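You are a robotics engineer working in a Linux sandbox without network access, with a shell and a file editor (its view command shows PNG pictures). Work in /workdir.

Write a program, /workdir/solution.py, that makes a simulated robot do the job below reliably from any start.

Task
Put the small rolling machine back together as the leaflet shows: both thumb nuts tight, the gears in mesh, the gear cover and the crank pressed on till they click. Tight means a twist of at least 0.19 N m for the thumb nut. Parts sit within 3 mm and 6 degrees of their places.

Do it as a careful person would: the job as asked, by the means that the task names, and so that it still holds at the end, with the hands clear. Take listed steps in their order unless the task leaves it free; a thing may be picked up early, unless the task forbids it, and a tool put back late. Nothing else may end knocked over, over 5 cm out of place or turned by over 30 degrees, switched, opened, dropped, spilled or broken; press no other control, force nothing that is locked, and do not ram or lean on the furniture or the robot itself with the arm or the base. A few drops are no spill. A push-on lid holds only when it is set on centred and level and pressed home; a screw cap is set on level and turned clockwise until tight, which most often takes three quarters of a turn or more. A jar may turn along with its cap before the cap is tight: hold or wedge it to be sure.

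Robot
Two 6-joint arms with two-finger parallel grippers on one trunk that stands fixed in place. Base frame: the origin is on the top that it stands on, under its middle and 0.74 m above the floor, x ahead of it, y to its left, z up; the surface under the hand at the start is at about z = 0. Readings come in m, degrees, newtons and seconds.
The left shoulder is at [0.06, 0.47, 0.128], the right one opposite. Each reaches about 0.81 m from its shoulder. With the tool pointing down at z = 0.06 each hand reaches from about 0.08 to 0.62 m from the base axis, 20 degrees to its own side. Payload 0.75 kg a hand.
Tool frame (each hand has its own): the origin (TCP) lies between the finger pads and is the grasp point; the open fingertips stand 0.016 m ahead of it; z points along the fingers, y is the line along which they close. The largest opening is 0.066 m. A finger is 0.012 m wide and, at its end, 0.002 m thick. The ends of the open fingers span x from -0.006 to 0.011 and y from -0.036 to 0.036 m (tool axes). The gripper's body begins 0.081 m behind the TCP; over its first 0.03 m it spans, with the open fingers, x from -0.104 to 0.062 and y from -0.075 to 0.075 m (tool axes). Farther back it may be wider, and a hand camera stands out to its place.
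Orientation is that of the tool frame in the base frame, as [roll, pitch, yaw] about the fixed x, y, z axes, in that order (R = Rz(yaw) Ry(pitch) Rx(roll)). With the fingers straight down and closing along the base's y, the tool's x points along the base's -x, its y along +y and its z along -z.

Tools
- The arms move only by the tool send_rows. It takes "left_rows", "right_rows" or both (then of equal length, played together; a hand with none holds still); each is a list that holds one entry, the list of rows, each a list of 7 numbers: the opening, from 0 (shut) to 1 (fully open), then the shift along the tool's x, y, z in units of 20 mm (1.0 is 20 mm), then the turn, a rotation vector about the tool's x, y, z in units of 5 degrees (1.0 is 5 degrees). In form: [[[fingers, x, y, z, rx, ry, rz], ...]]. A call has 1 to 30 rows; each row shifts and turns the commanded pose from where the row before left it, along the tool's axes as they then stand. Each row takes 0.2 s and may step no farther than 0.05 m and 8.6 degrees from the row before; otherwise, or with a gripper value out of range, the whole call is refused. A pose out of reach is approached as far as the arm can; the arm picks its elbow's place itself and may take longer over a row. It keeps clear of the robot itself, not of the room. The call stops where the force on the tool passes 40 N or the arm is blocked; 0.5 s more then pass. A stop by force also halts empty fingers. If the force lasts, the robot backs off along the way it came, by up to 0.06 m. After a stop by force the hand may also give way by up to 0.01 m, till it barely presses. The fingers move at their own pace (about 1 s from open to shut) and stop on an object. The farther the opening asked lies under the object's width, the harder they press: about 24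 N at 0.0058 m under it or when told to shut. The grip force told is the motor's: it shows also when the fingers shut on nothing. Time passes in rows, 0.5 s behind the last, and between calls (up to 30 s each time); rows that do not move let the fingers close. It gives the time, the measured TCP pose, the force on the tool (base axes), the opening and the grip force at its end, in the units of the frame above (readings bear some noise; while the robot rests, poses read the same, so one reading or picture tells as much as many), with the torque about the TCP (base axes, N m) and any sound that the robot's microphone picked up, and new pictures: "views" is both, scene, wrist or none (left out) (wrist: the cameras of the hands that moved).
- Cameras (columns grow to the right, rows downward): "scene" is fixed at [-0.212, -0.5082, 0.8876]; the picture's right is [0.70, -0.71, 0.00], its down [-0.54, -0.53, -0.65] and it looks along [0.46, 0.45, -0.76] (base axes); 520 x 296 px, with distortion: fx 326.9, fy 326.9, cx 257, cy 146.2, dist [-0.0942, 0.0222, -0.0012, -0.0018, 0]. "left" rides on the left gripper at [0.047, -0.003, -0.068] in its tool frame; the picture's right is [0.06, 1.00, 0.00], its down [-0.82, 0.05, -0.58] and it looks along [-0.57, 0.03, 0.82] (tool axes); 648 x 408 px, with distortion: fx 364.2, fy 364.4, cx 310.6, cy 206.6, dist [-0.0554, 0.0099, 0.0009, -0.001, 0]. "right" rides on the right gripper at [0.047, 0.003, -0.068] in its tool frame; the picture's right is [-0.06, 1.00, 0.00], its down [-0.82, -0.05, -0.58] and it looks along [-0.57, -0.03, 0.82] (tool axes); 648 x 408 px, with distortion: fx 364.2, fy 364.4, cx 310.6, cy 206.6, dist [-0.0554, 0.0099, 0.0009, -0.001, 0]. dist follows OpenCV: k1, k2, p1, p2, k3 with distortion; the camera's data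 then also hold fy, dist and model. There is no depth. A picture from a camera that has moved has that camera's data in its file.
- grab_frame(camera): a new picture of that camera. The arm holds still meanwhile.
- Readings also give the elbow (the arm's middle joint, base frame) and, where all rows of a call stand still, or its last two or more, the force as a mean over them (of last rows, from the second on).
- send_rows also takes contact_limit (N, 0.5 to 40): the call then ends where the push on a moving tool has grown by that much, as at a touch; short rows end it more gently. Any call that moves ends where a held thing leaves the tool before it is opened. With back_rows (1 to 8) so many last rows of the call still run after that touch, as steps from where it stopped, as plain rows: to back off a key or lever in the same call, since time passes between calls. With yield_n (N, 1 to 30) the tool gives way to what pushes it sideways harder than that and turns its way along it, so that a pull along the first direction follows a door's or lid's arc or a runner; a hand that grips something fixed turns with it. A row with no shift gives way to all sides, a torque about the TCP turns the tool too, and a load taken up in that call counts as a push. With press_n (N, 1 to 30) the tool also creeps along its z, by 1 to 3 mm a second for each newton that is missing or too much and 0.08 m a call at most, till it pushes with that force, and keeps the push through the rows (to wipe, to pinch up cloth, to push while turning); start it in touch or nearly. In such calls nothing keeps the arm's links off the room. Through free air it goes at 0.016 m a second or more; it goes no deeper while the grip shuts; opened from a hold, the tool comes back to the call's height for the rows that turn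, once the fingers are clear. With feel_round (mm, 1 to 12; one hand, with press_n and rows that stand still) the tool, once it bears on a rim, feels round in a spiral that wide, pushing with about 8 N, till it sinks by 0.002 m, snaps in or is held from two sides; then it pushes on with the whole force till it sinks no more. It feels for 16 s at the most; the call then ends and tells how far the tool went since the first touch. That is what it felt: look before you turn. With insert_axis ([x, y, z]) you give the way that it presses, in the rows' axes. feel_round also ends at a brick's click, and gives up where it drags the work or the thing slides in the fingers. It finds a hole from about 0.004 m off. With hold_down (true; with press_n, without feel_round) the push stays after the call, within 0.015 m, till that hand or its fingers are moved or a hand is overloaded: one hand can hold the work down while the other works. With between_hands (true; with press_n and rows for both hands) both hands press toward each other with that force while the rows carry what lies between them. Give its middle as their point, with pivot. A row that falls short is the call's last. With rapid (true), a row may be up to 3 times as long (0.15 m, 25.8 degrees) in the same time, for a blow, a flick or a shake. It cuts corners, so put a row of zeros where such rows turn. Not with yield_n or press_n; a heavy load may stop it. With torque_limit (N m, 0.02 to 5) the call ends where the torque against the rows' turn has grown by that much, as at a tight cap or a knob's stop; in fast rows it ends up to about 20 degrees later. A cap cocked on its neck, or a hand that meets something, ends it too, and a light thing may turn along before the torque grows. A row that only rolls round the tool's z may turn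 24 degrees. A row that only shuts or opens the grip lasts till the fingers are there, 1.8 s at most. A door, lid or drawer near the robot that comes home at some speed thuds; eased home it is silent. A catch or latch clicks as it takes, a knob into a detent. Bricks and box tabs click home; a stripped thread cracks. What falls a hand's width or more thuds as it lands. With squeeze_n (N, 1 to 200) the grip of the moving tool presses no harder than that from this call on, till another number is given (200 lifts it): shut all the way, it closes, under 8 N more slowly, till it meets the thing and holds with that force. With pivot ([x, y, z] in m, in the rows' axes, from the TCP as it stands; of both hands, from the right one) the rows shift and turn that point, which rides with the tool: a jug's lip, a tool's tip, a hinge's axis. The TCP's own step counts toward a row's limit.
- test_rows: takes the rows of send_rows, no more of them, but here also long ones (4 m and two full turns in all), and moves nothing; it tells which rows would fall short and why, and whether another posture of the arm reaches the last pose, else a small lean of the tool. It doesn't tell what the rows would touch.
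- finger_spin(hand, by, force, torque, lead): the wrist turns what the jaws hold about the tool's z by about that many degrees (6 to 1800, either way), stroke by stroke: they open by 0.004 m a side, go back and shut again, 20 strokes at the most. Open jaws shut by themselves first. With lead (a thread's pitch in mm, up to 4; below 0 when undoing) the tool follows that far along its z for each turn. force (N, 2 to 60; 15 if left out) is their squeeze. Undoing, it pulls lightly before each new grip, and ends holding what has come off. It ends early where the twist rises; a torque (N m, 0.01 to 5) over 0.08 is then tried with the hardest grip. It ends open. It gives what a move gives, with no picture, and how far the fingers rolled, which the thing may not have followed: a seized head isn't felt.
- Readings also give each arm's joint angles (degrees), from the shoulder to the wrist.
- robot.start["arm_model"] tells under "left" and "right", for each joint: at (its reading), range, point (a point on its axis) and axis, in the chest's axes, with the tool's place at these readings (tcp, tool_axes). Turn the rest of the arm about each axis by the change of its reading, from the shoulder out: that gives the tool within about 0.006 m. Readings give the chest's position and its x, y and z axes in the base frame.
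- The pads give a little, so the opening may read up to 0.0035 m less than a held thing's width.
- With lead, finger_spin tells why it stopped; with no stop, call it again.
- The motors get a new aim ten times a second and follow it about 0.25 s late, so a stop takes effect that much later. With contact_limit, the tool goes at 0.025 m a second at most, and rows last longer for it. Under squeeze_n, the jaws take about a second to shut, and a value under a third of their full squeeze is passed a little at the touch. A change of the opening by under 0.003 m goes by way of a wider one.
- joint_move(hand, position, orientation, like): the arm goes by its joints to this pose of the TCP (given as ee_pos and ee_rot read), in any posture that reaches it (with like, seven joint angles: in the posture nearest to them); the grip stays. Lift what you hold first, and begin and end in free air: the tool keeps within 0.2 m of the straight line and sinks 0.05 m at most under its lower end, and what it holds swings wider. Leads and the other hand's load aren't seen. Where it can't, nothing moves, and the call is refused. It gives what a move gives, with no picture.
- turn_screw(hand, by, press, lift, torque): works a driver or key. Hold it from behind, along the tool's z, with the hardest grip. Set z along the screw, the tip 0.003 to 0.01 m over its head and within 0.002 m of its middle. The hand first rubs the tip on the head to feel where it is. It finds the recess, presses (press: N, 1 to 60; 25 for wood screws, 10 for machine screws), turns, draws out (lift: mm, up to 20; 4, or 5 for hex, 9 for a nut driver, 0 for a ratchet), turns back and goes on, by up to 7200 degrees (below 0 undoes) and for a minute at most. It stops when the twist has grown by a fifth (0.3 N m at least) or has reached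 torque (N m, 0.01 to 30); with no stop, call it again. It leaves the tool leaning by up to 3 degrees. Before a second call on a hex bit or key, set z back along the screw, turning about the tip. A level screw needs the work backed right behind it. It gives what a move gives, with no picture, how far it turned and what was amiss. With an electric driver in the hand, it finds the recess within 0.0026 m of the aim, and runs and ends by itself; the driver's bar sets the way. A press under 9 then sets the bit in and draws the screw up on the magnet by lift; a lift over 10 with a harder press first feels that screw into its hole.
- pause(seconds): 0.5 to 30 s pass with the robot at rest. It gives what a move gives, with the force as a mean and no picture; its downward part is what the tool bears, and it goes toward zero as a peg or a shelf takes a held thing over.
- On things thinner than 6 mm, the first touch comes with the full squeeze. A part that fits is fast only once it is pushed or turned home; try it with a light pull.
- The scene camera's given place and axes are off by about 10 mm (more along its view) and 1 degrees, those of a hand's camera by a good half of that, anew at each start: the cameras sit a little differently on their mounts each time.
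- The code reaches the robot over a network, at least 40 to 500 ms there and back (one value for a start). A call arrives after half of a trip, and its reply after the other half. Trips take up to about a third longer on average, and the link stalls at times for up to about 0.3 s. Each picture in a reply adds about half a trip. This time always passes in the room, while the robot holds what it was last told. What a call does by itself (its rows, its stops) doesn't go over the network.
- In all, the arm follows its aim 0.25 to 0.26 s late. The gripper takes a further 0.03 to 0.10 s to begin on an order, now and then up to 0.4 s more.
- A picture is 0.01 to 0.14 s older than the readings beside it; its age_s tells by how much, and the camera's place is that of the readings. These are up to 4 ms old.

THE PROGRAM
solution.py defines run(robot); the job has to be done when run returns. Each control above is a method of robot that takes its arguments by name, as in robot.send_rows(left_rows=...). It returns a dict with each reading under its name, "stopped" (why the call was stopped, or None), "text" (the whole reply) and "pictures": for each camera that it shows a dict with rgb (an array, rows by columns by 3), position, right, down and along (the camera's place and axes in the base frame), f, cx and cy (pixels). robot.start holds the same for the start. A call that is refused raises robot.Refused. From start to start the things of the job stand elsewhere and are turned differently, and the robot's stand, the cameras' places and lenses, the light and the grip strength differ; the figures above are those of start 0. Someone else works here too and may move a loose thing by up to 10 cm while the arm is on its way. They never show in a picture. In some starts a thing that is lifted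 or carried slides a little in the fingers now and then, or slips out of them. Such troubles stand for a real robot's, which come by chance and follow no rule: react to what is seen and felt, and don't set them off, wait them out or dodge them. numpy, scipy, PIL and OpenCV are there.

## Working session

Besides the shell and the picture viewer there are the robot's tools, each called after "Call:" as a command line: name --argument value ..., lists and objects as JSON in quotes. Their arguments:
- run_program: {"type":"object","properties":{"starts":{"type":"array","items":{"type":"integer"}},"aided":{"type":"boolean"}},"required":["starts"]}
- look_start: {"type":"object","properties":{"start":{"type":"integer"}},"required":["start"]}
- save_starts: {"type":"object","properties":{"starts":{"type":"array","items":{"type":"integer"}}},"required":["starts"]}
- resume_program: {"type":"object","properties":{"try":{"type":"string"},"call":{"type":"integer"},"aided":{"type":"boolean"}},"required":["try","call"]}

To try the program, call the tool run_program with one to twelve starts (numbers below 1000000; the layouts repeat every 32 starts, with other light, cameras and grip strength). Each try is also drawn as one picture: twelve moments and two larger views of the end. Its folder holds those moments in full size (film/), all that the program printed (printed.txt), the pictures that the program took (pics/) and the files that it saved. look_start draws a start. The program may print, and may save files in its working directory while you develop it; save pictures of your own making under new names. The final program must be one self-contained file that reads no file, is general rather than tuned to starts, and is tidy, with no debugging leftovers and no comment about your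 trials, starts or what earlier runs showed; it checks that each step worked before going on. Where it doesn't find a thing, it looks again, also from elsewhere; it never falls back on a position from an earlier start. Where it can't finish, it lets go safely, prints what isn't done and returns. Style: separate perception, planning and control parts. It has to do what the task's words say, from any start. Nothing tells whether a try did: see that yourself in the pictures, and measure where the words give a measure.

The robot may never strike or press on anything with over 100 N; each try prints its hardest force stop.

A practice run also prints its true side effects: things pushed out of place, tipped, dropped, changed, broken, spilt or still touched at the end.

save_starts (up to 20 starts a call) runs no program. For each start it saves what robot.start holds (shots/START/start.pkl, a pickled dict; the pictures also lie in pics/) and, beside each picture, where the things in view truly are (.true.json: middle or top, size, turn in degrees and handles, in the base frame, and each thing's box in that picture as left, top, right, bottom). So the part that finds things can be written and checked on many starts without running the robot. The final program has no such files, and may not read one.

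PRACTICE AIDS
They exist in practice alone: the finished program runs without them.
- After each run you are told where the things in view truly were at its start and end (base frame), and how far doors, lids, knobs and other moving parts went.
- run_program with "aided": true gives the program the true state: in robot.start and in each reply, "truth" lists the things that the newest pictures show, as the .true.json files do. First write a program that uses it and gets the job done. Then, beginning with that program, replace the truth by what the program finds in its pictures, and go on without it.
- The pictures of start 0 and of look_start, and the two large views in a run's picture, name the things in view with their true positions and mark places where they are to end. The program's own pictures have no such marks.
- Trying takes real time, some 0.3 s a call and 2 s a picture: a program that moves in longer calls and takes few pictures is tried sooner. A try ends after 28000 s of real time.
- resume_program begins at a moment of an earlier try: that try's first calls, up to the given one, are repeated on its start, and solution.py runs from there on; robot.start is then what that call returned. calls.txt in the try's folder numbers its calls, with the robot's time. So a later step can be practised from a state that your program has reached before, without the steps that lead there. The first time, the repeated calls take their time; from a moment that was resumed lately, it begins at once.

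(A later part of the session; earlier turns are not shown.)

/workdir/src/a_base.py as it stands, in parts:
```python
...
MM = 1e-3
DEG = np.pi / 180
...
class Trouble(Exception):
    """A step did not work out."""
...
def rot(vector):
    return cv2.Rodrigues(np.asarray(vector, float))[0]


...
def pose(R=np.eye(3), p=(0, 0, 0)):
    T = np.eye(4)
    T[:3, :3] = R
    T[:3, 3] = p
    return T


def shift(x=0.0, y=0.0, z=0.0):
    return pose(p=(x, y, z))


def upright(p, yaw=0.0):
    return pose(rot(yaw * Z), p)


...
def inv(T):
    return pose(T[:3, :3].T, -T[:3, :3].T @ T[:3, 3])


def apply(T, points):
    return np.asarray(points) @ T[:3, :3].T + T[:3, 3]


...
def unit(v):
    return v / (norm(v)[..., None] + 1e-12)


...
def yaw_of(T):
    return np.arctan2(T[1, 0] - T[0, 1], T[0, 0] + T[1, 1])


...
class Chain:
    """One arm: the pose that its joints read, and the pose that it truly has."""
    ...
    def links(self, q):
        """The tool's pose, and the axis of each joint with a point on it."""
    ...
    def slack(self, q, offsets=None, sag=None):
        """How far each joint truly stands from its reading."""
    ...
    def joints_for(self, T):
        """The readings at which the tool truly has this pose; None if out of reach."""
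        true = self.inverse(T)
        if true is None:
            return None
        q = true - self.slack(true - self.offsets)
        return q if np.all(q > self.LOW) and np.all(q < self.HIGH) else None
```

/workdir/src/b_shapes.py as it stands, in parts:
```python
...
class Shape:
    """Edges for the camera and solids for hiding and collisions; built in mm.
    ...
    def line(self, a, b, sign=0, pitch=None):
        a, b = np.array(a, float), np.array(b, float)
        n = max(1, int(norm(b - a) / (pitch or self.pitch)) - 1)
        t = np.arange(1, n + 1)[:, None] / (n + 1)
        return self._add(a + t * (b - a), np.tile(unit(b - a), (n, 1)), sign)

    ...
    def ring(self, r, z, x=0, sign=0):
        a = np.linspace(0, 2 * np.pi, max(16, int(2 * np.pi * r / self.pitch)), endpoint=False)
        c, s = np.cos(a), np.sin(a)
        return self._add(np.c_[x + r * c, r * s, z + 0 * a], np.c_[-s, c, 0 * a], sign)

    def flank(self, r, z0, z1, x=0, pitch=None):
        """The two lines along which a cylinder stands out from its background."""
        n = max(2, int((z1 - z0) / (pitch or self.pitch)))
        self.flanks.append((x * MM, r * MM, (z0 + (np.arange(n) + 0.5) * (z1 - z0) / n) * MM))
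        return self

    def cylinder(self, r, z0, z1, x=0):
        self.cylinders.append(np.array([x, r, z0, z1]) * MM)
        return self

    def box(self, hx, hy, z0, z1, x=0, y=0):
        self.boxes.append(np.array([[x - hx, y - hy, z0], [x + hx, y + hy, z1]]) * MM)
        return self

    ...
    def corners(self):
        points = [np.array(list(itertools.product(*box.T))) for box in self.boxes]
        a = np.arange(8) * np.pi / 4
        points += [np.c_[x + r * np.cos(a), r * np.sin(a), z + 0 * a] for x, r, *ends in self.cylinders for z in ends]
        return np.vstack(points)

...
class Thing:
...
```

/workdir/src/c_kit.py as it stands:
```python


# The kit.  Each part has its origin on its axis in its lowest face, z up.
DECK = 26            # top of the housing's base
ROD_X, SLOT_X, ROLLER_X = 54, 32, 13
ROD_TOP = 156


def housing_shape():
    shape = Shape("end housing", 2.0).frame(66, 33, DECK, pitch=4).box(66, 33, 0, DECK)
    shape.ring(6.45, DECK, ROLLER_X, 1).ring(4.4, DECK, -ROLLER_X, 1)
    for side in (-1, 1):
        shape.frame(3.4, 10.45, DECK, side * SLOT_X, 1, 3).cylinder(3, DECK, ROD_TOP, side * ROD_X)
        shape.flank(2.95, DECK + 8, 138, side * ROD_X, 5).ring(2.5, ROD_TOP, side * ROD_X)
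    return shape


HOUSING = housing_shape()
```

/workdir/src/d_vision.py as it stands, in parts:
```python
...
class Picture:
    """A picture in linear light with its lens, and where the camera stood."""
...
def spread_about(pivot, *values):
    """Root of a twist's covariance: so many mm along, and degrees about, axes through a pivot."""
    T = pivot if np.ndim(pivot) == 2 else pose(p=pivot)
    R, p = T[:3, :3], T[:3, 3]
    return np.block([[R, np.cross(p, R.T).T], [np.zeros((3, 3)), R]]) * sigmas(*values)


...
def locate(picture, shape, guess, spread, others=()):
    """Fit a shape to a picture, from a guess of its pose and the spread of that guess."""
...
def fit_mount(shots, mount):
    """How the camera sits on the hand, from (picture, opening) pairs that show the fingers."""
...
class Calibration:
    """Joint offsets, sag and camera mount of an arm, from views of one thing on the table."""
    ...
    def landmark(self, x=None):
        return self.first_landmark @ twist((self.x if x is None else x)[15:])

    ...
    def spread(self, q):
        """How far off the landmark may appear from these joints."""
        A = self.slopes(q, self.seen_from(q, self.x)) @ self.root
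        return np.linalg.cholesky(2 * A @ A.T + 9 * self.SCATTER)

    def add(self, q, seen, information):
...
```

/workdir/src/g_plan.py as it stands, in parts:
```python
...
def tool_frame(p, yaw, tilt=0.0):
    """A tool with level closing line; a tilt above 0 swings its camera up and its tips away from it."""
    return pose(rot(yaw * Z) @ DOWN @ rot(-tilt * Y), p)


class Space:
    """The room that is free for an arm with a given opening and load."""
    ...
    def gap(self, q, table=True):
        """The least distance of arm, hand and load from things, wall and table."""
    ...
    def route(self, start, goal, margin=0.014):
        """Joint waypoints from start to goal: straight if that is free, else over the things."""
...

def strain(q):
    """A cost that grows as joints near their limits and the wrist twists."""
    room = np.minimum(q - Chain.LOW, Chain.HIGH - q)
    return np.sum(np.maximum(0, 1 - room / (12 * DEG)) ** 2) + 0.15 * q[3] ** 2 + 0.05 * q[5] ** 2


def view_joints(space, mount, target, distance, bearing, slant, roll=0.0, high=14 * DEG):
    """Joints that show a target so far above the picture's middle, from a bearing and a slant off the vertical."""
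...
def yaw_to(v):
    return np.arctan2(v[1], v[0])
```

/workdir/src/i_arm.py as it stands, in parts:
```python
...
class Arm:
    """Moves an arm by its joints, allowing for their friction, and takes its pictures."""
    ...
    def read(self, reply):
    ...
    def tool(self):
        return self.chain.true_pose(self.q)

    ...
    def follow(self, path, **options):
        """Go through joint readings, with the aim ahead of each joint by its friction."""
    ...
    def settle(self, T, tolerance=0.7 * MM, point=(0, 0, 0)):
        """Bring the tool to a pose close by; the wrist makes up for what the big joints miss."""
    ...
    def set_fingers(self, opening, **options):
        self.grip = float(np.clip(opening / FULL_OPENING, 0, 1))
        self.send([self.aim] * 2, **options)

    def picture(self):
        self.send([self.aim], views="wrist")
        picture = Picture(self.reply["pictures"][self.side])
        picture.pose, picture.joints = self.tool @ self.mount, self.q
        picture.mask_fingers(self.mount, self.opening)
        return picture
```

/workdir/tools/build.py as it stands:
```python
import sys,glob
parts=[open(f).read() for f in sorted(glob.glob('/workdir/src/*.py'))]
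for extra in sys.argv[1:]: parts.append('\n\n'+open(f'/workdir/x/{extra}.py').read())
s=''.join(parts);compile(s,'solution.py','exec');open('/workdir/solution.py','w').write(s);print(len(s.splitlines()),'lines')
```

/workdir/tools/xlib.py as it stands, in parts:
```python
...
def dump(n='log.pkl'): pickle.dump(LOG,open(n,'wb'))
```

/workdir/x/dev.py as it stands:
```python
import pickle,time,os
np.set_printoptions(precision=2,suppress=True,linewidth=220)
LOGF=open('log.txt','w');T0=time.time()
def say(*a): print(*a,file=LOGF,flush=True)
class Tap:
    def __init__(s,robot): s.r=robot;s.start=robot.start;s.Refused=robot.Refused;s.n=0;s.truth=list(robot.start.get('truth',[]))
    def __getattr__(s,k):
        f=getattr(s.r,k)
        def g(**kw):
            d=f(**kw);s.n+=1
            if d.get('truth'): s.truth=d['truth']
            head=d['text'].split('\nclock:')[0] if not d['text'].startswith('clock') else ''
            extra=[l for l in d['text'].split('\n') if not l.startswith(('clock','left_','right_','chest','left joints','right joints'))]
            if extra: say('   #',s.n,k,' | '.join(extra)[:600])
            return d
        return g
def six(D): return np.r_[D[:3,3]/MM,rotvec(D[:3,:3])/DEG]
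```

```bash
cd /workdir; cat >> src/c_kit.py <<'E'


def roller_shape(name, length):
    shape = Shape(name).cylinder(4, 0, length).cylinder(12.5, 12, 122)
    return shape.ring(12.5, 122).ring(3.2, length).flank(4, 124, length - 1, pitch=2).flank(12.5, 14, 120, pitch=4)


LONG_ROLLER, SHORT_ROLLER = roller_shape("long roller", 168), roller_shape("short roller", 152)
WIPER = Shape("blue wiper").box(3, 10, 0, 120)
TUBE = Shape("spacer tube").cylinder(6, 0, 110)
PLATE = Shape("side plate").box(66, 27, 0, 6)
BUSH = Shape("nylon bush").cylinder(10, 0, 14)
NUT = Shape("thumb nut").cylinder(12, 0, 17)
GEAR = Shape("brass gear").cylinder(15, 0, 10)
COVER = Shape("gear cover").box(34, 21, 0, 26)
CRANK = Shape("crank").box(41.5, 9, 0, 36)
RACK = Shape("rack").box(90, 65, 0, 40)
MAST = Shape("mast").cylinder(48, 0, 110).cylinder(40, 110, 450, -25)
FOOT = Shape("foot of an arm").cylinder(105, 0, 22).cylinder(65, 22, 55)
LEAFLET = Shape("leaflet")
for rise in range(0, 265, 53):
    LEAFLET.box(12, 215, rise, rise + 53, 0.45 * (rise + 26))
E
cat > x/lab.py <<'E'
import json
SHAPES={s.name:s for s in(HOUSING,LONG_ROLLER,SHORT_ROLLER,WIPER,TUBE,PLATE,BUSH,NUT,GEAR,COVER,CRANK)}
class Lab:
    def __init__(s,robot):
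        s.r=Tap(robot);s.L=Arm(s.r,'left');s.R=Arm(s.r,'right');s.shots=[]
        s.things=[Thing(SHAPES[t['name']],upright([*t['centre'][:2],t['foot_top_z'][0]],t['yaw']*DEG)) for t in robot.start['truth'] if t['name'] in SHAPES]
        inr=[t for t in s.things if t.shape in(LONG_ROLLER,SHORT_ROLLER,WIPER,TUBE)]
        c=np.mean([t.pose[:3,3] for t in inr],0)*[1,1,0]
        s.things+=[Thing(RACK,upright(c,yaw_of(inr[0].pose))),Thing(MAST,np.eye(4)),Thing(FOOT,shift(.06,.47)),Thing(FOOT,shift(.06,-.47)),Thing(LEAFLET,shift(.47,.108))]
    def get(s,shape,k=0): return [t for t in s.things if t.shape is shape][k]
    def space(s,a,skip=()): return Space(a.chain,[t for t in s.things if t not in skip],a.opening,a.load)
    def go(s,a,q,**k):
        r=s.space(a).route(a.q,q)
        if r is None: raise Trouble('no route')
        st=a.follow(r,**k)
        if st: raise Trouble(st)
    def straight(s,a,T,**k): return a.follow(s.space(a).line(a.tool,T),**k)
    def view(s,a,target,dist,bearing,slant):
        sp=s.space(a);best=None
        home=yaw_to(a.chain.shoulder-target)
        for dd,db,ds,roll in itertools.product((0,.03,.06,.1),(0,.4,-.4),(0,-.25,.25),(0,.6,-.6,1.2,-1.2,2,-2,3)):
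            c=dd*8+abs(db)+abs(ds)*2+abs(roll)*.2
            if best and c>best[0]: continue
            q=view_joints(sp,a.mount,target,dist+dd,home+bearing+db,max(0,slant+ds),roll)
            if q is None: continue
            c+=strain(q)
            if (best is None or c<best[0]) and sp.gap(q)>.018: best=(c,q)
        if best is None: raise Trouble('no view')
        s.go(a,best[1]);return s.snap(a)
    def snap(s,a,tag=''):
        p=a.picture();s.shots.append(dict(data=a.reply['pictures'][a.side],q=a.q,side=a.side,pose=p.pose,tool=a.tool,opening=a.opening,n=s.r.n,tag=tag,truth=s.r.truth));return p
    def mount(s,a):
        shots=[]
        for o in(.03,.008,.066):
            a.set_fingers(o);p=a.picture();shots.append((Picture(a.reply['pictures'][a.side]),a.opening))
        m=fit_mount(shots,a.mount);say('mount',six(inv(a.mount)@m));a.mount=m
    def calibrate(s,a,thing):
        cal=Calibration(a.chain,a.mount,thing.pose);target=apply(thing.pose,[0,0,.05])
        for k,(d,b,sl) in enumerate([(.27,0,.2),(.25,1.4,.5),(.25,-1.4,.5),(.24,3.1,.4),(.22,0,.6),(.22,0,0)]):
            p=s.view(a,target,d,b,sl);others=[(t.shape,t.pose) for t in s.things if t is not thing]
            f=locate(p,thing.shape,cal.landmark(),cal.spread(a.q) if k else spread_about(inv(thing.pose)@p.pose,10,10,6,2.5,2.5,4),others)
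            say('cal',k,round(f.support,2),f.count,six(inv(cal.landmark())@f.pose),a.q/DEG)
            if f.support>.6: cal.add(a.q,inv(p.pose)@f.pose,f.information);a.mount=cal.mount()
        say(cal.x[:9]/DEG,six(inv(thing.pose)@cal.landmark()));a.cal=cal
        # gauge: turn the arm so that the landmark is where the truth says
        sh=a.chain.shoulder;d=yaw_to(thing.pose[:3,3]-sh)-yaw_to(cal.landmark()[:3,3]-sh)
        a.chain.offsets=a.chain.offsets.copy();a.chain.offsets[0]-=a.chain.sign*d
        G=pose(p=sh)@upright([0,0,0],d)@pose(p=-sh);say('after gauge',six(inv(thing.pose)@G@cal.landmark()));thing.pose=G@cal.landmark()
    def save(s): pickle.dump(s.shots,open('shots.pkl','wb'))
    def keep(s,name):
        st=dict(things=[(t.shape.name,t.pose) for t in s.things],n=s.r.n,arms=[{k:v for k,v in a.__dict__.items() if k in('mount','aim','sense','grip','home')}|dict(off=a.chain.offsets,sag=a.chain.sag) for a in(s.L,s.R)])
        pickle.dump(st,open(f'state_{name}.pkl','wb'));print('state',name,s.r.n)
    @staticmethod
    def resume(robot,path):
        st=pickle.load(open(path,'rb'));s=Lab.__new__(Lab);s.r=Tap(robot);s.r.n=st['n'];s.shots=[]
        al=SHAPES|{x.name:x for x in(RACK,MAST,FOOT,LEAFLET)};s.things=[Thing(al[n],p) for n,p in st['things']]
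        for side,d in zip(('left','right'),st['arms']):
            a=Arm.__new__(Arm);a.robot=s.r;a.side=side;a.chain=Chain(side,[.06,.47 if side=='left' else -.47,.128]);a.chain.offsets=d.pop('off');a.chain.sag=d.pop('sag');a.__dict__.update(d);a.load=None;a.read(robot.start);setattr(s,side[0].upper(),a)
        return s
E
cat > x/e1.py <<'E'
def run(robot):
    s=Lab(robot);L=s.L
    try:
        s.mount(L);s.calibrate(L,s.get(HOUSING));s.keep('cal')
        for sh,k in((BUSH,0),(NUT,0),(GEAR,1),(CRANK,0)):
            t=s.get(sh,k)
            for d,b,sl in((.11,0,.1),(.12,0,.6),(.13,0,1.0),(.13,1.3,.9)):
                try: s.view(L,t.pose[:3,3]+[0,0,.008],d,b,sl);s.shots[-1]['tag']=sh.name
                except Trouble as e: say(sh.name,e)
        for sh in(LONG_ROLLER,SHORT_ROLLER,TUBE,WIPER):
            t=s.get(sh)
            for d,b,sl in((.13,0,.2),(.16,-1.3,.8)):
                try: s.view(L,t.pose[:3,3]+[0,0,.115],d,b,sl);s.shots[-1]['tag']=sh.name
                except Trouble as e: say(sh.name,e)
    finally: s.save();print(time.time()-T0)
E
python tools/build.py dev lab e1
```

```text
969 lines
```

Call:
run_program --starts '[0]' --aided true

```text
start 0: the program ran to its end; ended at 107 s after 64 calls; force stops 0; side effects: none; picture: runs/010_start0/film.png
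truly, at the start (base frame, m): end housing middle [0.145, 0.175, 0.078], turned 84.0 degrees; long roller middle [0.32, 0.36, 0.093], turned -96.0 degrees; short roller middle [0.314, 0.301, 0.085], turned -96.0 degrees; side plate middle [0.29, -0.109, 0.015], turned -80.0 degrees; blue wiper middle [0.25, 0.367, 0.066], turned -96.0 degrees; spacer tube middle [0.308, 0.241, 0.075], turned -96.0 degrees; nylon bush middle [0.212, 0.051, 0.007], turned -7.0 degrees; brass gear middle [0.234, 0.14, 0.005], turned -57.0 degrees; blue wiper middle [0.244, 0.307, 0.066], turned -96.0 degrees; spacer tube middle [0.238, 0.248, 0.075], turned -96.0 degrees; nylon bush middle [0.132, -0.183, 0.007], turned 45.0 degrees; brass gear middle [0.404, 0.074, 0.005], turned 48.0 degrees; thumb nut middle [0.283, 0.043, 0.009], turned -78.0 degrees; thumb nut middle [0.364, 0.006, 0.009], turned -44.0 degrees; gear cover middle [0.096, -0.286, 0.013], turned -27.0 degrees; crank middle [0.407, 0.241, 0.018], turned -120.0 degrees
truly, at the end (base frame, m): end housing middle [0.145, 0.175, 0.078], turned 84.0 degrees; long roller middle [0.32, 0.36, 0.093], turned -96.0 degrees; short roller middle [0.314, 0.301, 0.085], turned -96.0 degrees; side plate middle [0.29, -0.109, 0.015], turned -80.0 degrees; blue wiper middle [0.25, 0.367, 0.066], turned -96.0 degrees; spacer tube middle [0.308, 0.241, 0.075], turned -96.0 degrees; nylon bush middle [0.212, 0.051, 0.007], turned -7.0 degrees; brass gear middle [0.234, 0.14, 0.005], turned -57.0 degrees; blue wiper middle [0.244, 0.307, 0.066], turned -96.0 degrees; spacer tube middle [0.238, 0.248, 0.075], turned -96.0 degrees; nylon bush middle [0.132, -0.183, 0.007], turned 45.0 degrees; brass gear middle [0.404, 0.074, 0.005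], turned 48.0 degrees; thumb nut middle [0.283, 0.043, 0.009], turned -78.0 degrees; thumb nut middle [0.364, 0.006, 0.009], turned -44.0 degrees; gear cover middle [0.096, -0.286, 0.013], turned -27.0 degrees; crank middle [0.407, 0.241, 0.018], turned -120.0 degrees
state cal 18
90.86203241348267
```

```bash
cd /workdir; cat runs/010_start0/log.txt | cut -c1-250; ls runs/010_start0/pics/*.png | wc -l
```

```text
mount [-4.21 -1.52 -0.51  0.13 -0.24 -0.22]
cal 0 0.92 264 [ 6.48 -1.02 -1.53 -0.06 -0.81 -1.73] [ 74.19  -6.41  96.33  -1.2  100.83  -3.28]
cal 1 0.93 258 [ 0.7  -0.41 -0.42  0.25 -0.57  0.09] [ 91.47   0.95  95.67 -10.06  98.38  59.8 ]
cal 2 0.98 213 [-1.89 -0.68  1.46 -0.12  0.26  0.12] [ 44.76  12.48  87.4   22.1  110.88 -16.73]
cal 3 0.91 243 [-1.05  0.05  0.18  0.15  0.03  0.28] [ 63.3   11.52  84.26  15.11 103.21 100.95]
cal 4 0.91 206 [-0.64 -1.61  0.88 -0.15  0.12  0.01] [ 31.49 -23.25 127.35  34.04  85.14  -6.04]
cal 5 0.89 234 [ 0.24  0.19  0.3  -0.12  0.03  0.01] [ 73.8    9.33  89.35  -1.14 104.4   -4.97]
[ 0.04 -0.02 -0.25  0.16 -0.43  1.78 -0.09 -0.07  0.07] [ 0.44 -2.61  0.07 -0.02 -0.01  0.11]
after gauge [-0.54 -0.22  0.07 -0.03 -0.01 -0.37]
crank no view
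35
```

```bash
cd /workdir; cat > tools/crops.py <<'E'
# crops.py run out tagfilter half cols : crops around target for tagged shots
import sys,pickle,cv2,numpy as np
S=pickle.load(open(sys.argv[1]+'/shots.pkl','rb'));half=int(sys.argv[4]);cols=int(sys.argv[5]);sc=float(sys.argv[6]);cy=int(sys.argv[7]) if len(sys.argv)>7 else 116
ims=[]
for i,s in enumerate(S):
    if s['tag'] and any(k in s['tag'] for k in sys.argv[3].split(',')):
        im=np.pad(s['data']['rgb'][:,:,::-1],((300,300),(300,300),(0,0)))[300+cy-half:300+cy+half,611-half:611+half]
        im=cv2.resize(im,None,fx=sc,fy=sc,interpolation=cv2.INTER_CUBIC);cv2.putText(im,f"{i} {s['tag']}",(3,12),0,.45,(0,255,255),1);ims.append(im)
while len(ims)%cols: ims.append(ims[0]*0)
cv2.imwrite(sys.argv[2],np.vstack([np.hstack(ims[i:i+cols]) for i in range(0,len(ims),cols)]))
E
python tools/crops.py runs/010_start0 v/a.png bush,nut,gear 70 4 2.5;python tools/crops.py runs/010_start0 v/b.png crank,roller,tube,wiper 150 4 1.2 150
```

```text
(no output)
```

View /workdir/v/a.png

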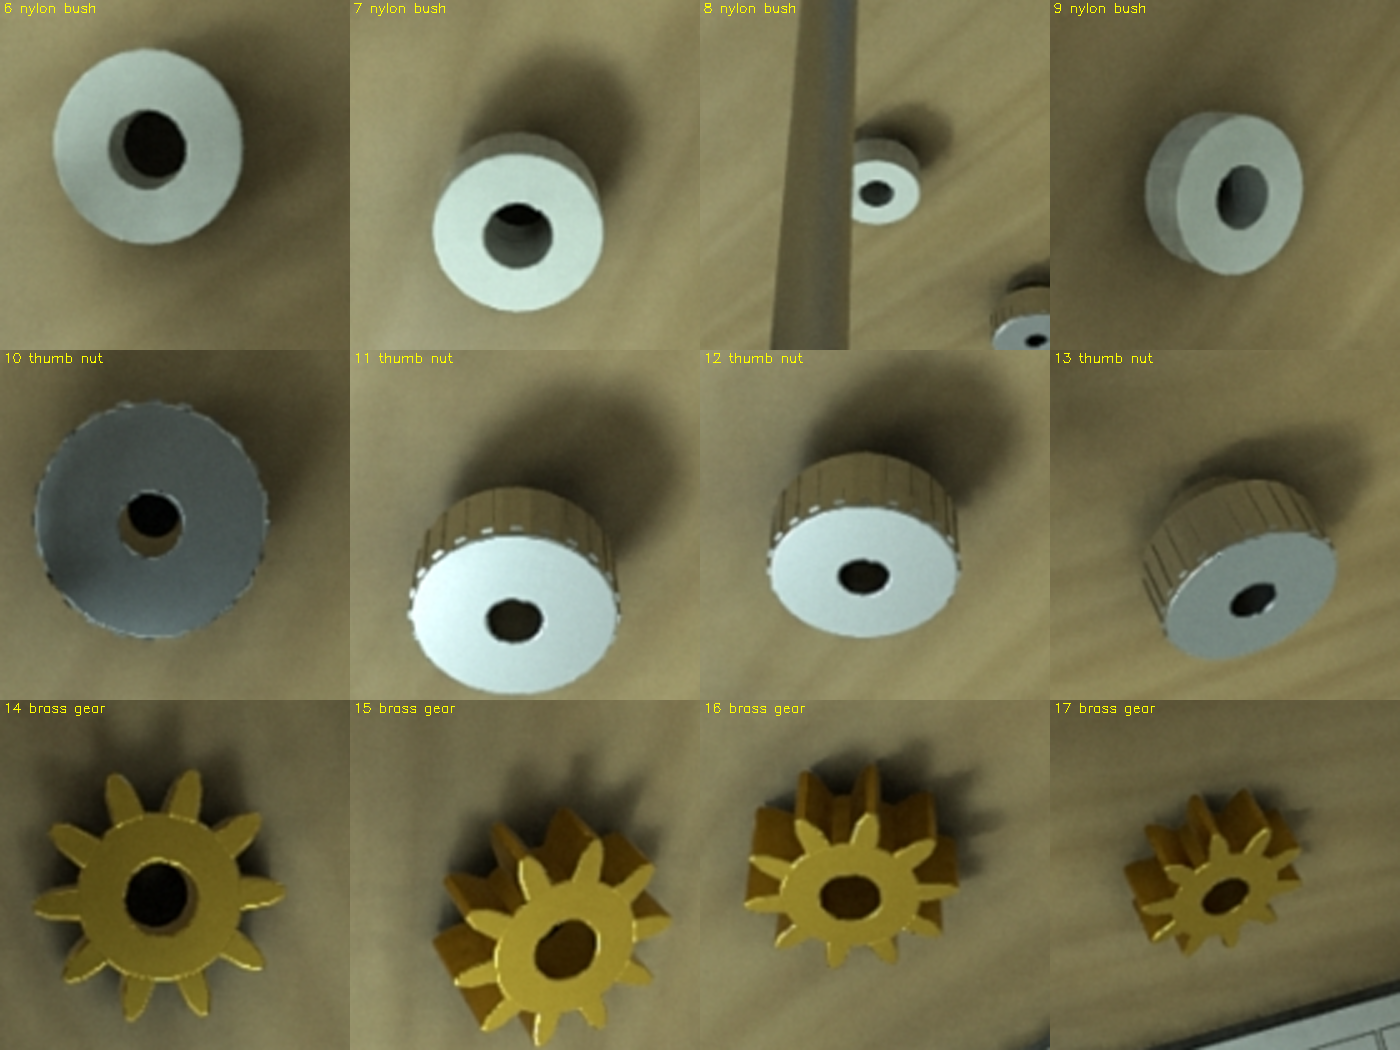

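View /workdir/v/b.png

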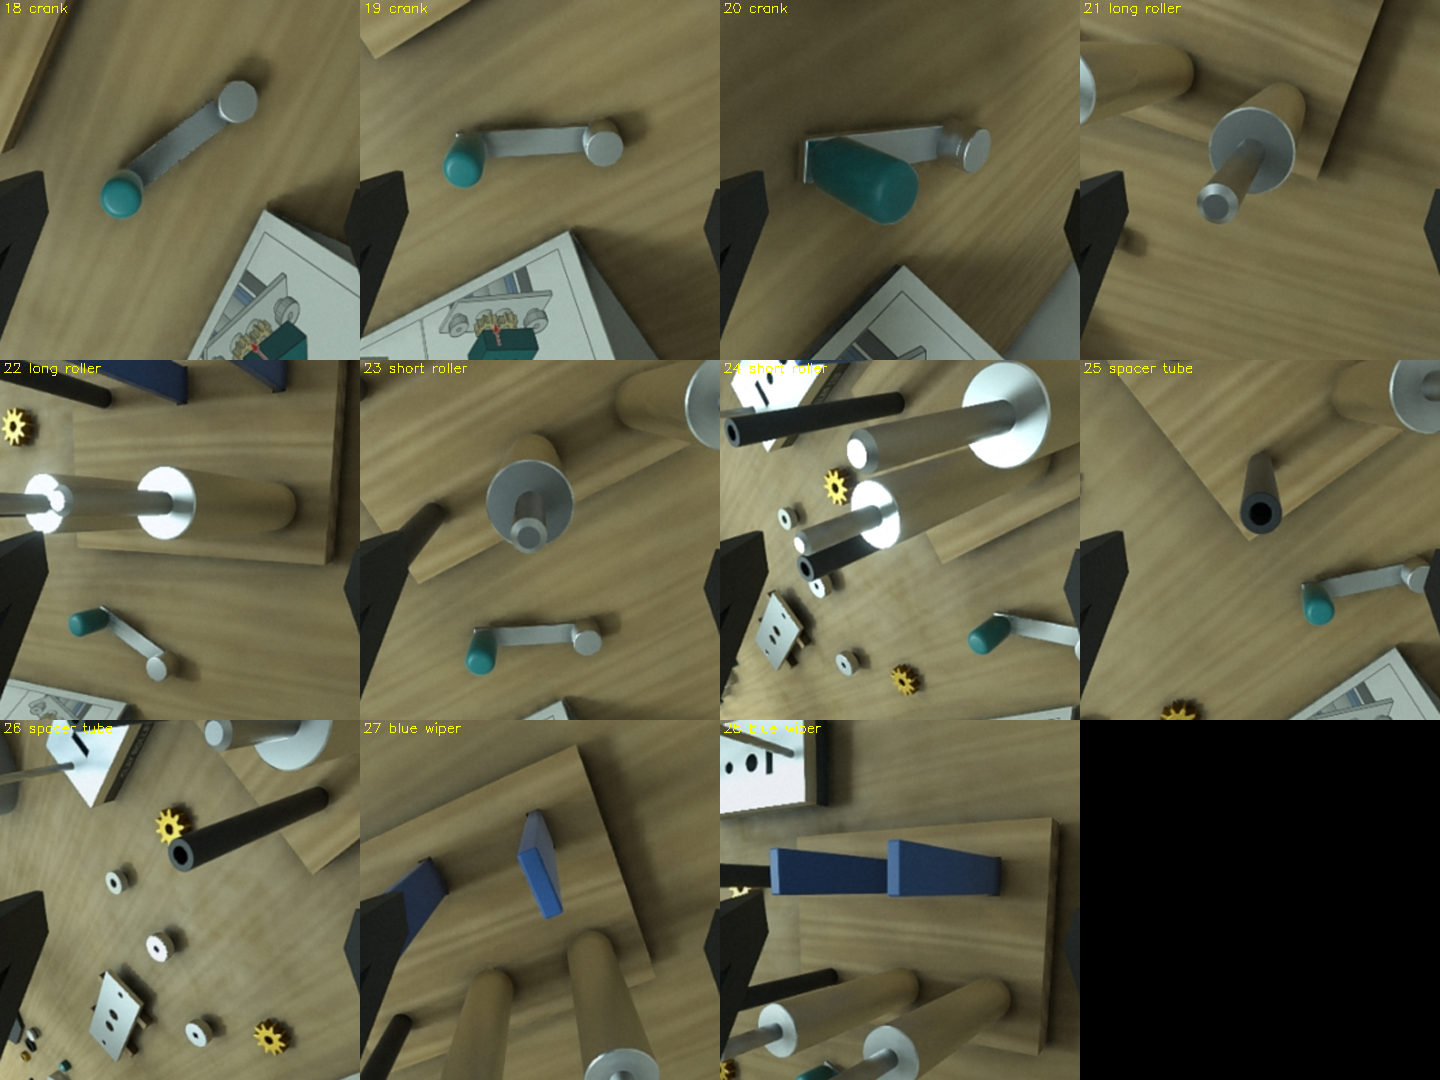

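```bash
cd /workdir; sed -i 's/RACK = Shape("rack").box(90, 65, 0, 40)/RACK = Shape("rack").box(90, 65, 0, 20)/' src/c_kit.py; cat >> x/lab.py <<'E'
PINCH=np.array([3.7,0,12])*MM
def grasp_pose(p,yaw,tilt=0): return tool_frame(p,yaw,tilt)@pose(p=-PINCH)
def pick(s,a,t,h,width,yaw=None,tilt=0,off=(0,0),lift=.04,squeeze=200,period=np.pi,extra=.016):
    p=apply(t.pose,[*off,h]);rad=yaw_to(p-a.chain.shoulder)
    sp=Space(a.chain,[x for x in s.things if x is not t],width+extra);best=None
    for y in ([yaw+k*period for k in range(int(round(2*np.pi/period)))] if yaw is not None else rad+np.arange(-8,9)*.3):
        T=grasp_pose(p,y,tilt);q=a.chain.joints_for(T)
        if q is None: continue
        c=strain(q)+max(0,.012-sp.gap(q,False))*300
        if best is None or c<best[0]: best=(c,T)
    T=best[1];top=t.shape.corners[:,2].max()
    a.set_fingers(width+extra);H=shift(z=top-h+.012)@T
    s.go(a,a.chain.joints_for(H));a.settle(H,point=PINCH)
    s.straight(a,T,pace=.01);a.settle(T,point=PINCH,tolerance=.4*MM);e0=six(inv(T)@a.tool)
    a.set_fingers(0,squeeze_n=squeeze);a.set_fingers(0)
    say('pick',t.shape.name,'err',e0,'after',six(inv(T)@a.tool),'open',a.opening,'grip',a.reply[a.side+'_grasp_force'],'F',a.force,'n',s.r.n)
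    a.load=Thing(t.shape,inv(a.tool)@t.pose);s.things.remove(t);a.picked=(t,a.tool)
    s.straight(a,shift(z=lift)@a.tool,pace=.015);s.snap(a,'own '+t.shape.name);say('  lifted F',a.force,'open',a.opening)
def putback(s,a,lift=.04):
    t,T=a.picked;H=shift(z=lift)@T;s.go(a,a.chain.joints_for(H));a.settle(H);s.straight(a,shift(z=.001)@T,pace=.01)
    a.set_fingers(a.opening+.014);a.load=None;s.straight(a,H);s.things.append(t)
E
cat > x/e1.py <<'E'
def run(robot):
    s=Lab.resume(robot,'/workdir/runs/010_start0/state_cal.pkl');L,R=s.L,s.R
    def side_cam(pos):
        Rc=np.c_[-X,Z,Y]
        return R.chain.joints_for(pose(Rc,pos)@inv(R.mount))
    try:
        q=side_cam([.28,-.13,.2])
        if q is None:
            q=R.chain.joints_for(pose(rot(-.5*Y)@np.c_[-X,Z,Y],[.28,-.13,.2])@inv(R.mount))
        if q is None:
            q=R.chain.joints_for(pose(rot(.5*Y)@np.c_[-X,Z,Y],[.28,-.13,.2])@inv(R.mount))
        say(q/DEG);s.go(R,q);R.set_fingers(.066)
        for sh,k,h,w in((BUSH,0,.008,.02),(NUT,0,.009,.024),(GEAR,1,.006,.03),(CRANK,0,.007,.018),(TUBE,0,.09,.012),(WIPER,1,.1,.006),(SHORT_ROLLER,0,.102,.025)):
            t=s.get(sh,k);kw={}
            if sh is WIPER: kw=dict(yaw=yaw_of(t.pose)+np.pi/2)
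            if sh is CRANK:
                d=apply(t.pose,[.0325,0,0]);kw=dict(yaw=yaw_of(t.pose),off=(-.0325,0))
            pick(s,L,t,h,w,**kw)
            for tilt in (0,.7) if h<.05 else (0,):
                y=yaw_to(np.array([.28,0,0])-L.chain.shoulder)
                T=tool_frame([0,0,0],y,tilt);foot=apply(T@L.load.pose,[-.0325 if sh is CRANK else 0,0,0]);T=pose(p=np.array([.28,0,.195 if h<.05 else .16])-foot)@T
                s.go(L,L.chain.joints_for(T));s.snap(R,'side '+sh.name)
            s.snap(L,'own2 '+sh.name)
            if h<.05: putback(s,L)
            else:
                putback(s,L,.03)
    finally: s.save();print(time.time()-T0)
E
python tools/build.py dev lab e1
```

```text
1002 lines
```

Call:
resume_program --try "010_start0" --call 18 --aided true

```text
start 0: the program crashed; ended at 62 s after 25 calls; force stops 1, the hardest at 42 N; side effects: roller bush0 is still touched; picture: runs/011_start0/film.png
truly, at the start (base frame, m): end housing middle [0.145, 0.175, 0.078], turned 84.0 degrees; long roller middle [0.32, 0.36, 0.093], turned -96.0 degrees; short roller middle [0.314, 0.301, 0.085], turned -96.0 degrees; side plate middle [0.29, -0.109, 0.015], turned -80.0 degrees; blue wiper middle [0.25, 0.367, 0.066], turned -96.0 degrees; spacer tube middle [0.308, 0.241, 0.075], turned -96.0 degrees; nylon bush middle [0.212, 0.051, 0.007], turned -7.0 degrees; brass gear middle [0.234, 0.14, 0.005], turned -57.0 degrees; blue wiper middle [0.244, 0.307, 0.066], turned -96.0 degrees; spacer tube middle [0.238, 0.248, 0.075], turned -96.0 degrees; nylon bush middle [0.132, -0.183, 0.007], turned 45.0 degrees; brass gear middle [0.404, 0.074, 0.005], turned 48.0 degrees; thumb nut middle [0.283, 0.043,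 0.009], turned -78.0 degrees; thumb nut middle [0.364, 0.006, 0.009], turned -44.0 degrees; gear cover middle [0.096, -0.286, 0.013], turned -27.0 degrees; crank middle [0.407, 0.241, 0.018], turned -120.0 degrees
truly, at the end (base frame, m): end housing middle [0.145, 0.175, 0.078], turned 84.0 degrees; long roller middle [0.32, 0.36, 0.093], turned -96.0 degrees; short roller middle [0.314, 0.301, 0.085], turned -96.0 degrees; side plate middle [0.29, -0.109, 0.015], turned -80.0 degrees; blue wiper middle [0.25, 0.367, 0.066], turned -96.0 degrees; spacer tube middle [0.308, 0.241, 0.075], turned -96.0 degrees; nylon bush middle [0.305, -0.02, 0.091], turned 2.0 degrees; brass gear middle [0.234, 0.14, 0.005], turned -57.0 degrees; blue wiper middle [0.244, 0.307, 0.066], turned -96.0 degrees; spacer tube middle [0.238, 0.248, 0.075], turned -96.0 degrees; nylon bush middle [0.132, -0.183, 0.007], turned 45.0 degrees; brass gear middle [0.404, 0.074, 0.005], turned 48.0 degrees; thumb nut middle [0.283, 0.043, 0.009], turned -78.0 degrees; thumb nut middle [0.364, 0.006, 0.009], turned -44.0 degrees; gear cover middle [0.096, -0.286, 0.013], turned -27.0 degrees; crank middle [0.407, 0.241, 0.018], turned -120.0 degrees
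35.61006760597229
Traceback (most recent call last):
  File "solution.py", line 997, in run
    s.go(L,L.chain.joints_for(T));s.snap(R,'side '+sh.name)
    ~~~~^^^^^^^^^^^^^^^^^^^^^^^^^
  File "solution.py", line 909, in go
    if st: raise Trouble(st)
           ^^^^^^^^^^^^^^^^^
<run_path>.Trouble: stopped in row 4 (left hand): the arm was blocked; the commanded pose is now the measured one
```

```bash
cd /workdir; cat runs/011_start0/log.txt | cut -c1-250
```

```text
[ 49.67   0.74 111.39  60.69  37.38 -84.1 ]
   # 32 send_rows stops so far: 1, the hardest at 42 N | stopped in row 1 (left hand): the force on the tool passed its limit at 42 N (the readings are from after the stop); the commanded pose is now the measured one
   # 33 send_rows stops so far: 1, the hardest at 42 N
   # 34 send_rows stops so far: 1, the hardest at 42 N
   # 35 send_rows stops so far: 1, the hardest at 42 N
   # 36 send_rows stops so far: 1, the hardest at 42 N
   # 37 send_rows stops so far: 1, the hardest at 42 N
   # 38 send_rows stops so far: 1, the hardest at 42 N
pick nylon bush err [-0.02 -0.15  3.43 -0.49 -0.1   0.7 ] after [-1.99 -3.16  3.51 -0.76 -0.72  1.  ] open 0.0195 grip 24.2 F [-2.2  3.   3.2] n 38
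   # 39 send_rows stops so far: 1, the hardest at 42 N
   # 40 send_rows stops so far: 1, the hardest at 42 N
  lifted F [-0.6 -0.5 -1.7] open 0.0195
   # 41 send_rows stops so far: 1, the hardest at 42 N
   # 42 send_rows stops so far: 1, the hardest at 42 N
   # 43 send_rows stops so far: 2, the hardest at 42 N | stopped in row 4 (left hand): the arm was blocked; the commanded pose is now the measured one
```

```bash
cd /workdir; ls runs/011_start0/pics/*.png runs/011_start0/film; cat runs/011_start0/calls.txt | tr '\n' ';'
```

```text
runs/011_start0/pics/023_left.png
runs/011_start0/pics/050_left.png
runs/011_start0/pics/052_right.png

runs/011_start0/film:
00_0s.png
01_7s.png
02_13s.png
03_21s.png
04_26s.png
05_34s.png
06_40s.png
07_46s.png
08_51s.png
09_57s.png
10_62s.png
11_62s.png
1 1.6 s send_rows;2 2.5 s send_rows;3 4.1 s send_rows;4 4.9 s send_rows;5 6.7 s send_rows;6 7.6 s send_rows;7 10.5 s send_rows;8 11.3 s send_rows;9 13.5 s send_rows;10 14.3 s send_rows;11 17.1 s send_rows;12 17.9 s send_rows;13 21.4 s send_rows;14 22.3 s send_rows;15 25.6 s send_rows;16 26.5 s send_rows;17 29.2 s send_rows;18 30.1 s send_rows;19 34.5 s send_rows;20 35.5 s send_rows;21 37.0 s send_rows;22 40.0 s send_rows;23 40.9 s send_rows;24 41.7 s send_rows;25 42.6 s send_rows;26 43.4 s send_rows;27 44.7 s send_rows;28 45.6 s send_rows;29 46.5 s send_rows;30 47.3 s send_rows;31 48.2 s send_rows;32 49.3 s send_rows;33 50.2 s send_rows;34 51.1 s send_rows;35 51.9 s send_rows;36 52.8 s send_rows;37 54.3 s send_rows;38 55.3 s send_rows;39 57.0 s send_rows;40 57.9 s send_rows;41 59.9 s send_rows;42 60.7 s send_rows;43 62.2 s send_rows;
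```

View /workdir/runs/011_start0/film.png

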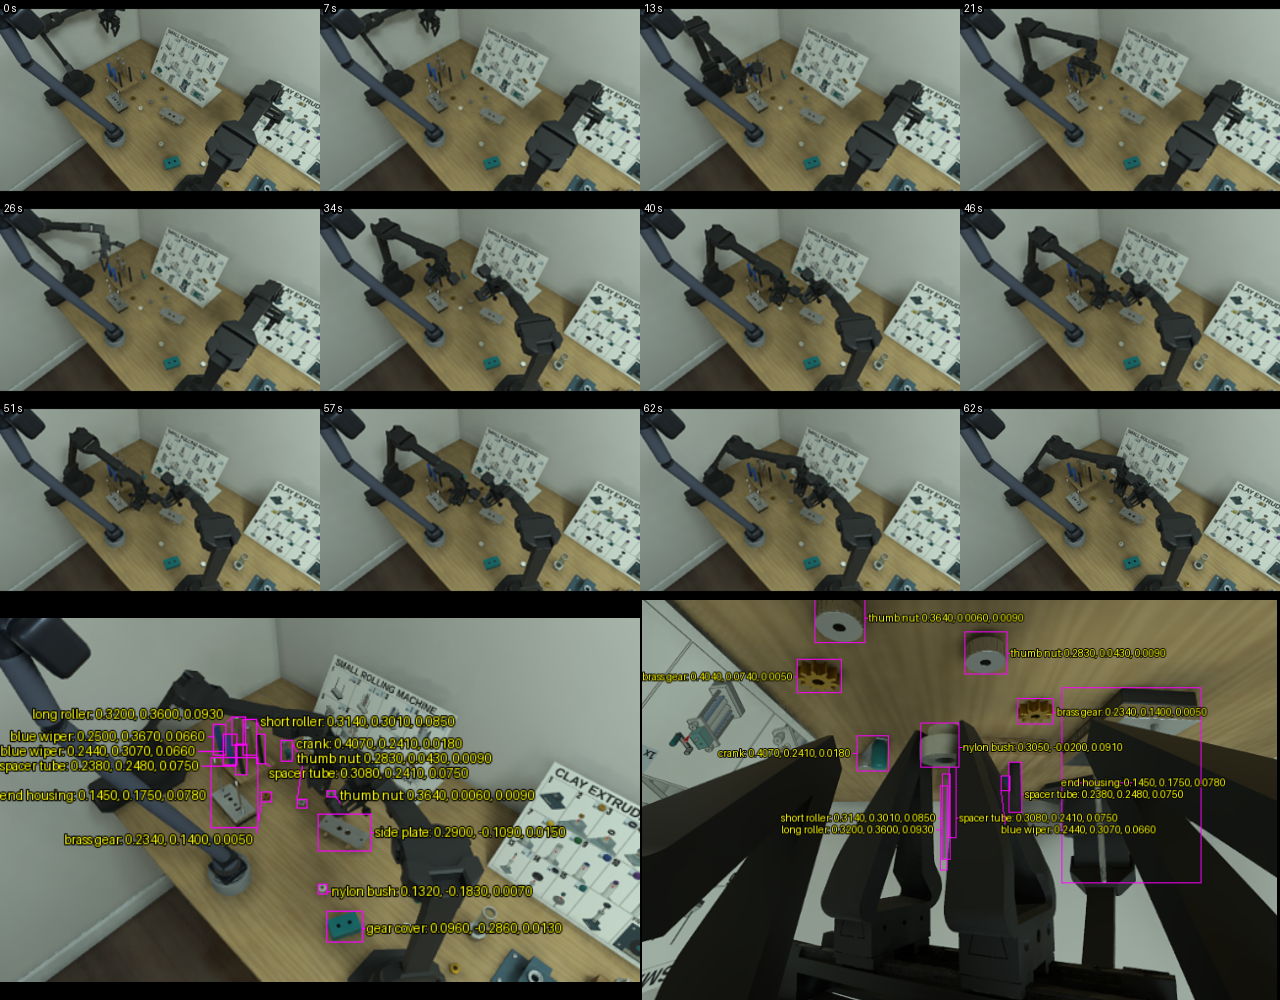

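```bash
cd /workdir; python - <<'E'
s=open('src/g_plan.py').read()
s=s.replace('''def strain(q):''','''def arm_things(chain, q):
    """An arm that stands still, as obstacles for the other one."""
    T, _, (shoulder, _, elbow, wrist, *_) = chain.links(q + chain.slack(q))
    things = [Thing(ARM_HAND, T)]
    for a, b in ((shoulder, elbow), (elbow, wrist)):
        along = unit(b - a)
        across = unit(np.cross(along, [0.1, 0.2, 1.3]))
        things.append(Thing(ARM_LINK, pose(np.c_[across, np.cross(along, across), along], a)))
    return things


def strain(q):''')
open('src/g_plan.py','w').write(s)
s=open('src/c_kit.py').read()
s+='''ARM_LINK = Shape("link of an arm").cylinder(55, -30, 330)
ARM_HAND = Shape("other hand").box(105, 90, -215, -60, -15).box(45, 75, -60, 25)
'''
open('src/c_kit.py','w').write(s)
s=open('x/lab.py').read()
s=s.replace("return Space(a.chain,[t for t in s.things if t not in skip],a.opening,a.load)","o=s.R if a is s.L else s.L;return Space(a.chain,[t for t in s.things if t not in skip]+(arm_things(o.chain,o.q) if s.avoid else []),a.opening,a.load)")
s=s.replace("class Lab:\n","class Lab:\n    avoid=True\n")
open('x/lab.py','w').write(s)
s=open('x/dev.py').read()
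s=s.replace("'right joints'))","'right joints','stops so far'))")
s+='''
VERB=[0];_send=Arm.send
def send(s,aims,*a,**k):
    q0=s.q;c0=s.aim;r=_send(s,aims,*a,**k)
    if VERB[0]: say('    ',s.robot.n,s.side[0],len(aims),'daim',(aims[-1]-c0)/DEG,'dq',(s.q-q0)/DEG,'lead',(s.aim-s.q)/DEG,'p',s.tool[:3,3]/MM,'F',s.force)
    return r
Arm.send=send
'''
open('x/dev.py','w').write(s)
s=open('x/e1.py').read()
a=s.index("        q=side_cam");b=s.index("        for sh,k,h,w")
s=s[:a]+"        qv=side_cam([.28,-.17,.2]);qa=side_cam([.28,-.3,.25]);s.go(R,qa);VERB[0]=1\n"+s[b:]
s=s.replace("s.go(L,L.chain.joints_for(T));s.snap(R,'side '+sh.name)","s.go(L,L.chain.joints_for(T));R.follow([qv]);s.snap(R,'side '+sh.name);R.follow([qa])")
s=s.replace("            s.snap(L,'own2","            VERB[0]=0;s.snap(L,'own2")
open('x/e1.py','w').write(s)
E
python tools/build.py dev lab e1
```

```text
1018 lines
```

Call:
resume_program --try "010_start0" --call 18 --aided true

```text
start 0: the program crashed; ended at 238 s after 164 calls; force stops 0; side effects: roller tube0 is still touched; picture: runs/012_start0/film.png
truly, at the start (base frame, m): end housing middle [0.145, 0.175, 0.078], turned 84.0 degrees; long roller middle [0.32, 0.36, 0.093], turned -96.0 degrees; short roller middle [0.314, 0.301, 0.085], turned -96.0 degrees; side plate middle [0.29, -0.109, 0.015], turned -80.0 degrees; blue wiper middle [0.25, 0.367, 0.066], turned -96.0 degrees; spacer tube middle [0.308, 0.241, 0.075], turned -96.0 degrees; nylon bush middle [0.212, 0.051, 0.007], turned -7.0 degrees; brass gear middle [0.234, 0.14, 0.005], turned -57.0 degrees; blue wiper middle [0.244, 0.307, 0.066], turned -96.0 degrees; spacer tube middle [0.238, 0.248, 0.075], turned -96.0 degrees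; nylon bush middle [0.132, -0.183, 0.007], turned 45.0 degrees; brass gear middle [0.404, 0.074, 0.005], turned 48.0 degrees; thumb nut middle [0.283, 0.043, 0.009], turned -78.0 degrees; thumb nut middle [0.364, 0.006, 0.009], turned -44.0 degrees; gear cover middle [0.096, -0.286, 0.013], turned -27.0 degrees; crank middle [0.407, 0.241, 0.018], turned -120.0 degrees
truly, at the end (base frame, m): end housing middle [0.145, 0.175, 0.078], turned 84.0 degrees; long roller middle [0.32, 0.36, 0.093], turned -96.0 degrees; short roller middle [0.314, 0.301, 0.085], turned -96.0 degrees; side plate middle [0.29, -0.109, 0.015], turned -80.0 degrees; blue wiper middle [0.25, 0.367, 0.066], turned -96.0 degrees; spacer tube middle [0.307, 0.24, 0.117], turned -96.0 degrees; nylon bush middle [0.213, 0.054, 0.007], turned -4.0 degrees; brass gear middle [0.234, 0.14, 0.005], turned -57.0 degrees; blue wiper middle [0.244, 0.307, 0.066], turned -96.0 degrees; spacer tube middle [0.238, 0.248, 0.075], turned -96.0 degrees; nylon bush middle [0.132, -0.183, 0.007], turned 45.0 degrees; brass gear middle [0.408, 0.077, 0.005], turned 49.0 degrees; thumb nut middle [0.288, 0.04, 0.009], turned -77.0 degrees; thumb nut middle [0.364, 0.006, 0.009], turned -44.0 degrees; gear cover middle [0.096, -0.286, 0.013], turned -27.0 degrees; crank middle [0.407, 0.241, 0.018], turned -118.0 degrees
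181.10391569137573
Traceback (most recent call last):
  File "solution.py", line 1013, in run
    s.go(L,L.chain.joints_for(T));R.follow([qv]);s.snap(R,'side '+sh.name);R.follow([qa])
    ~~~~^^^^^^^^^^^^^^^^^^^^^^^^^
  File "solution.py", line 927, in go
    r=s.space(a).route(a.q,q)
  File "solution.py", line 706, in route
    A, B = self.chain.true_pose(start), self.chain.true_pose(goal)
                                        ~~~~~~~~~~~~~~~~~~~~^^^^^^
  File "solution.py", line 161, in true_pose
    return self.forward(q + self.slack(q))
                            ~~~~~~~~~~^^^
  File "solution.py", line 155, in slack
    upper, fore = np.sin(q[1] + 0.2), np.sin(q[1] + q[2])
                         ~^^^
TypeError: 'NoneType' object is not subscriptable
```

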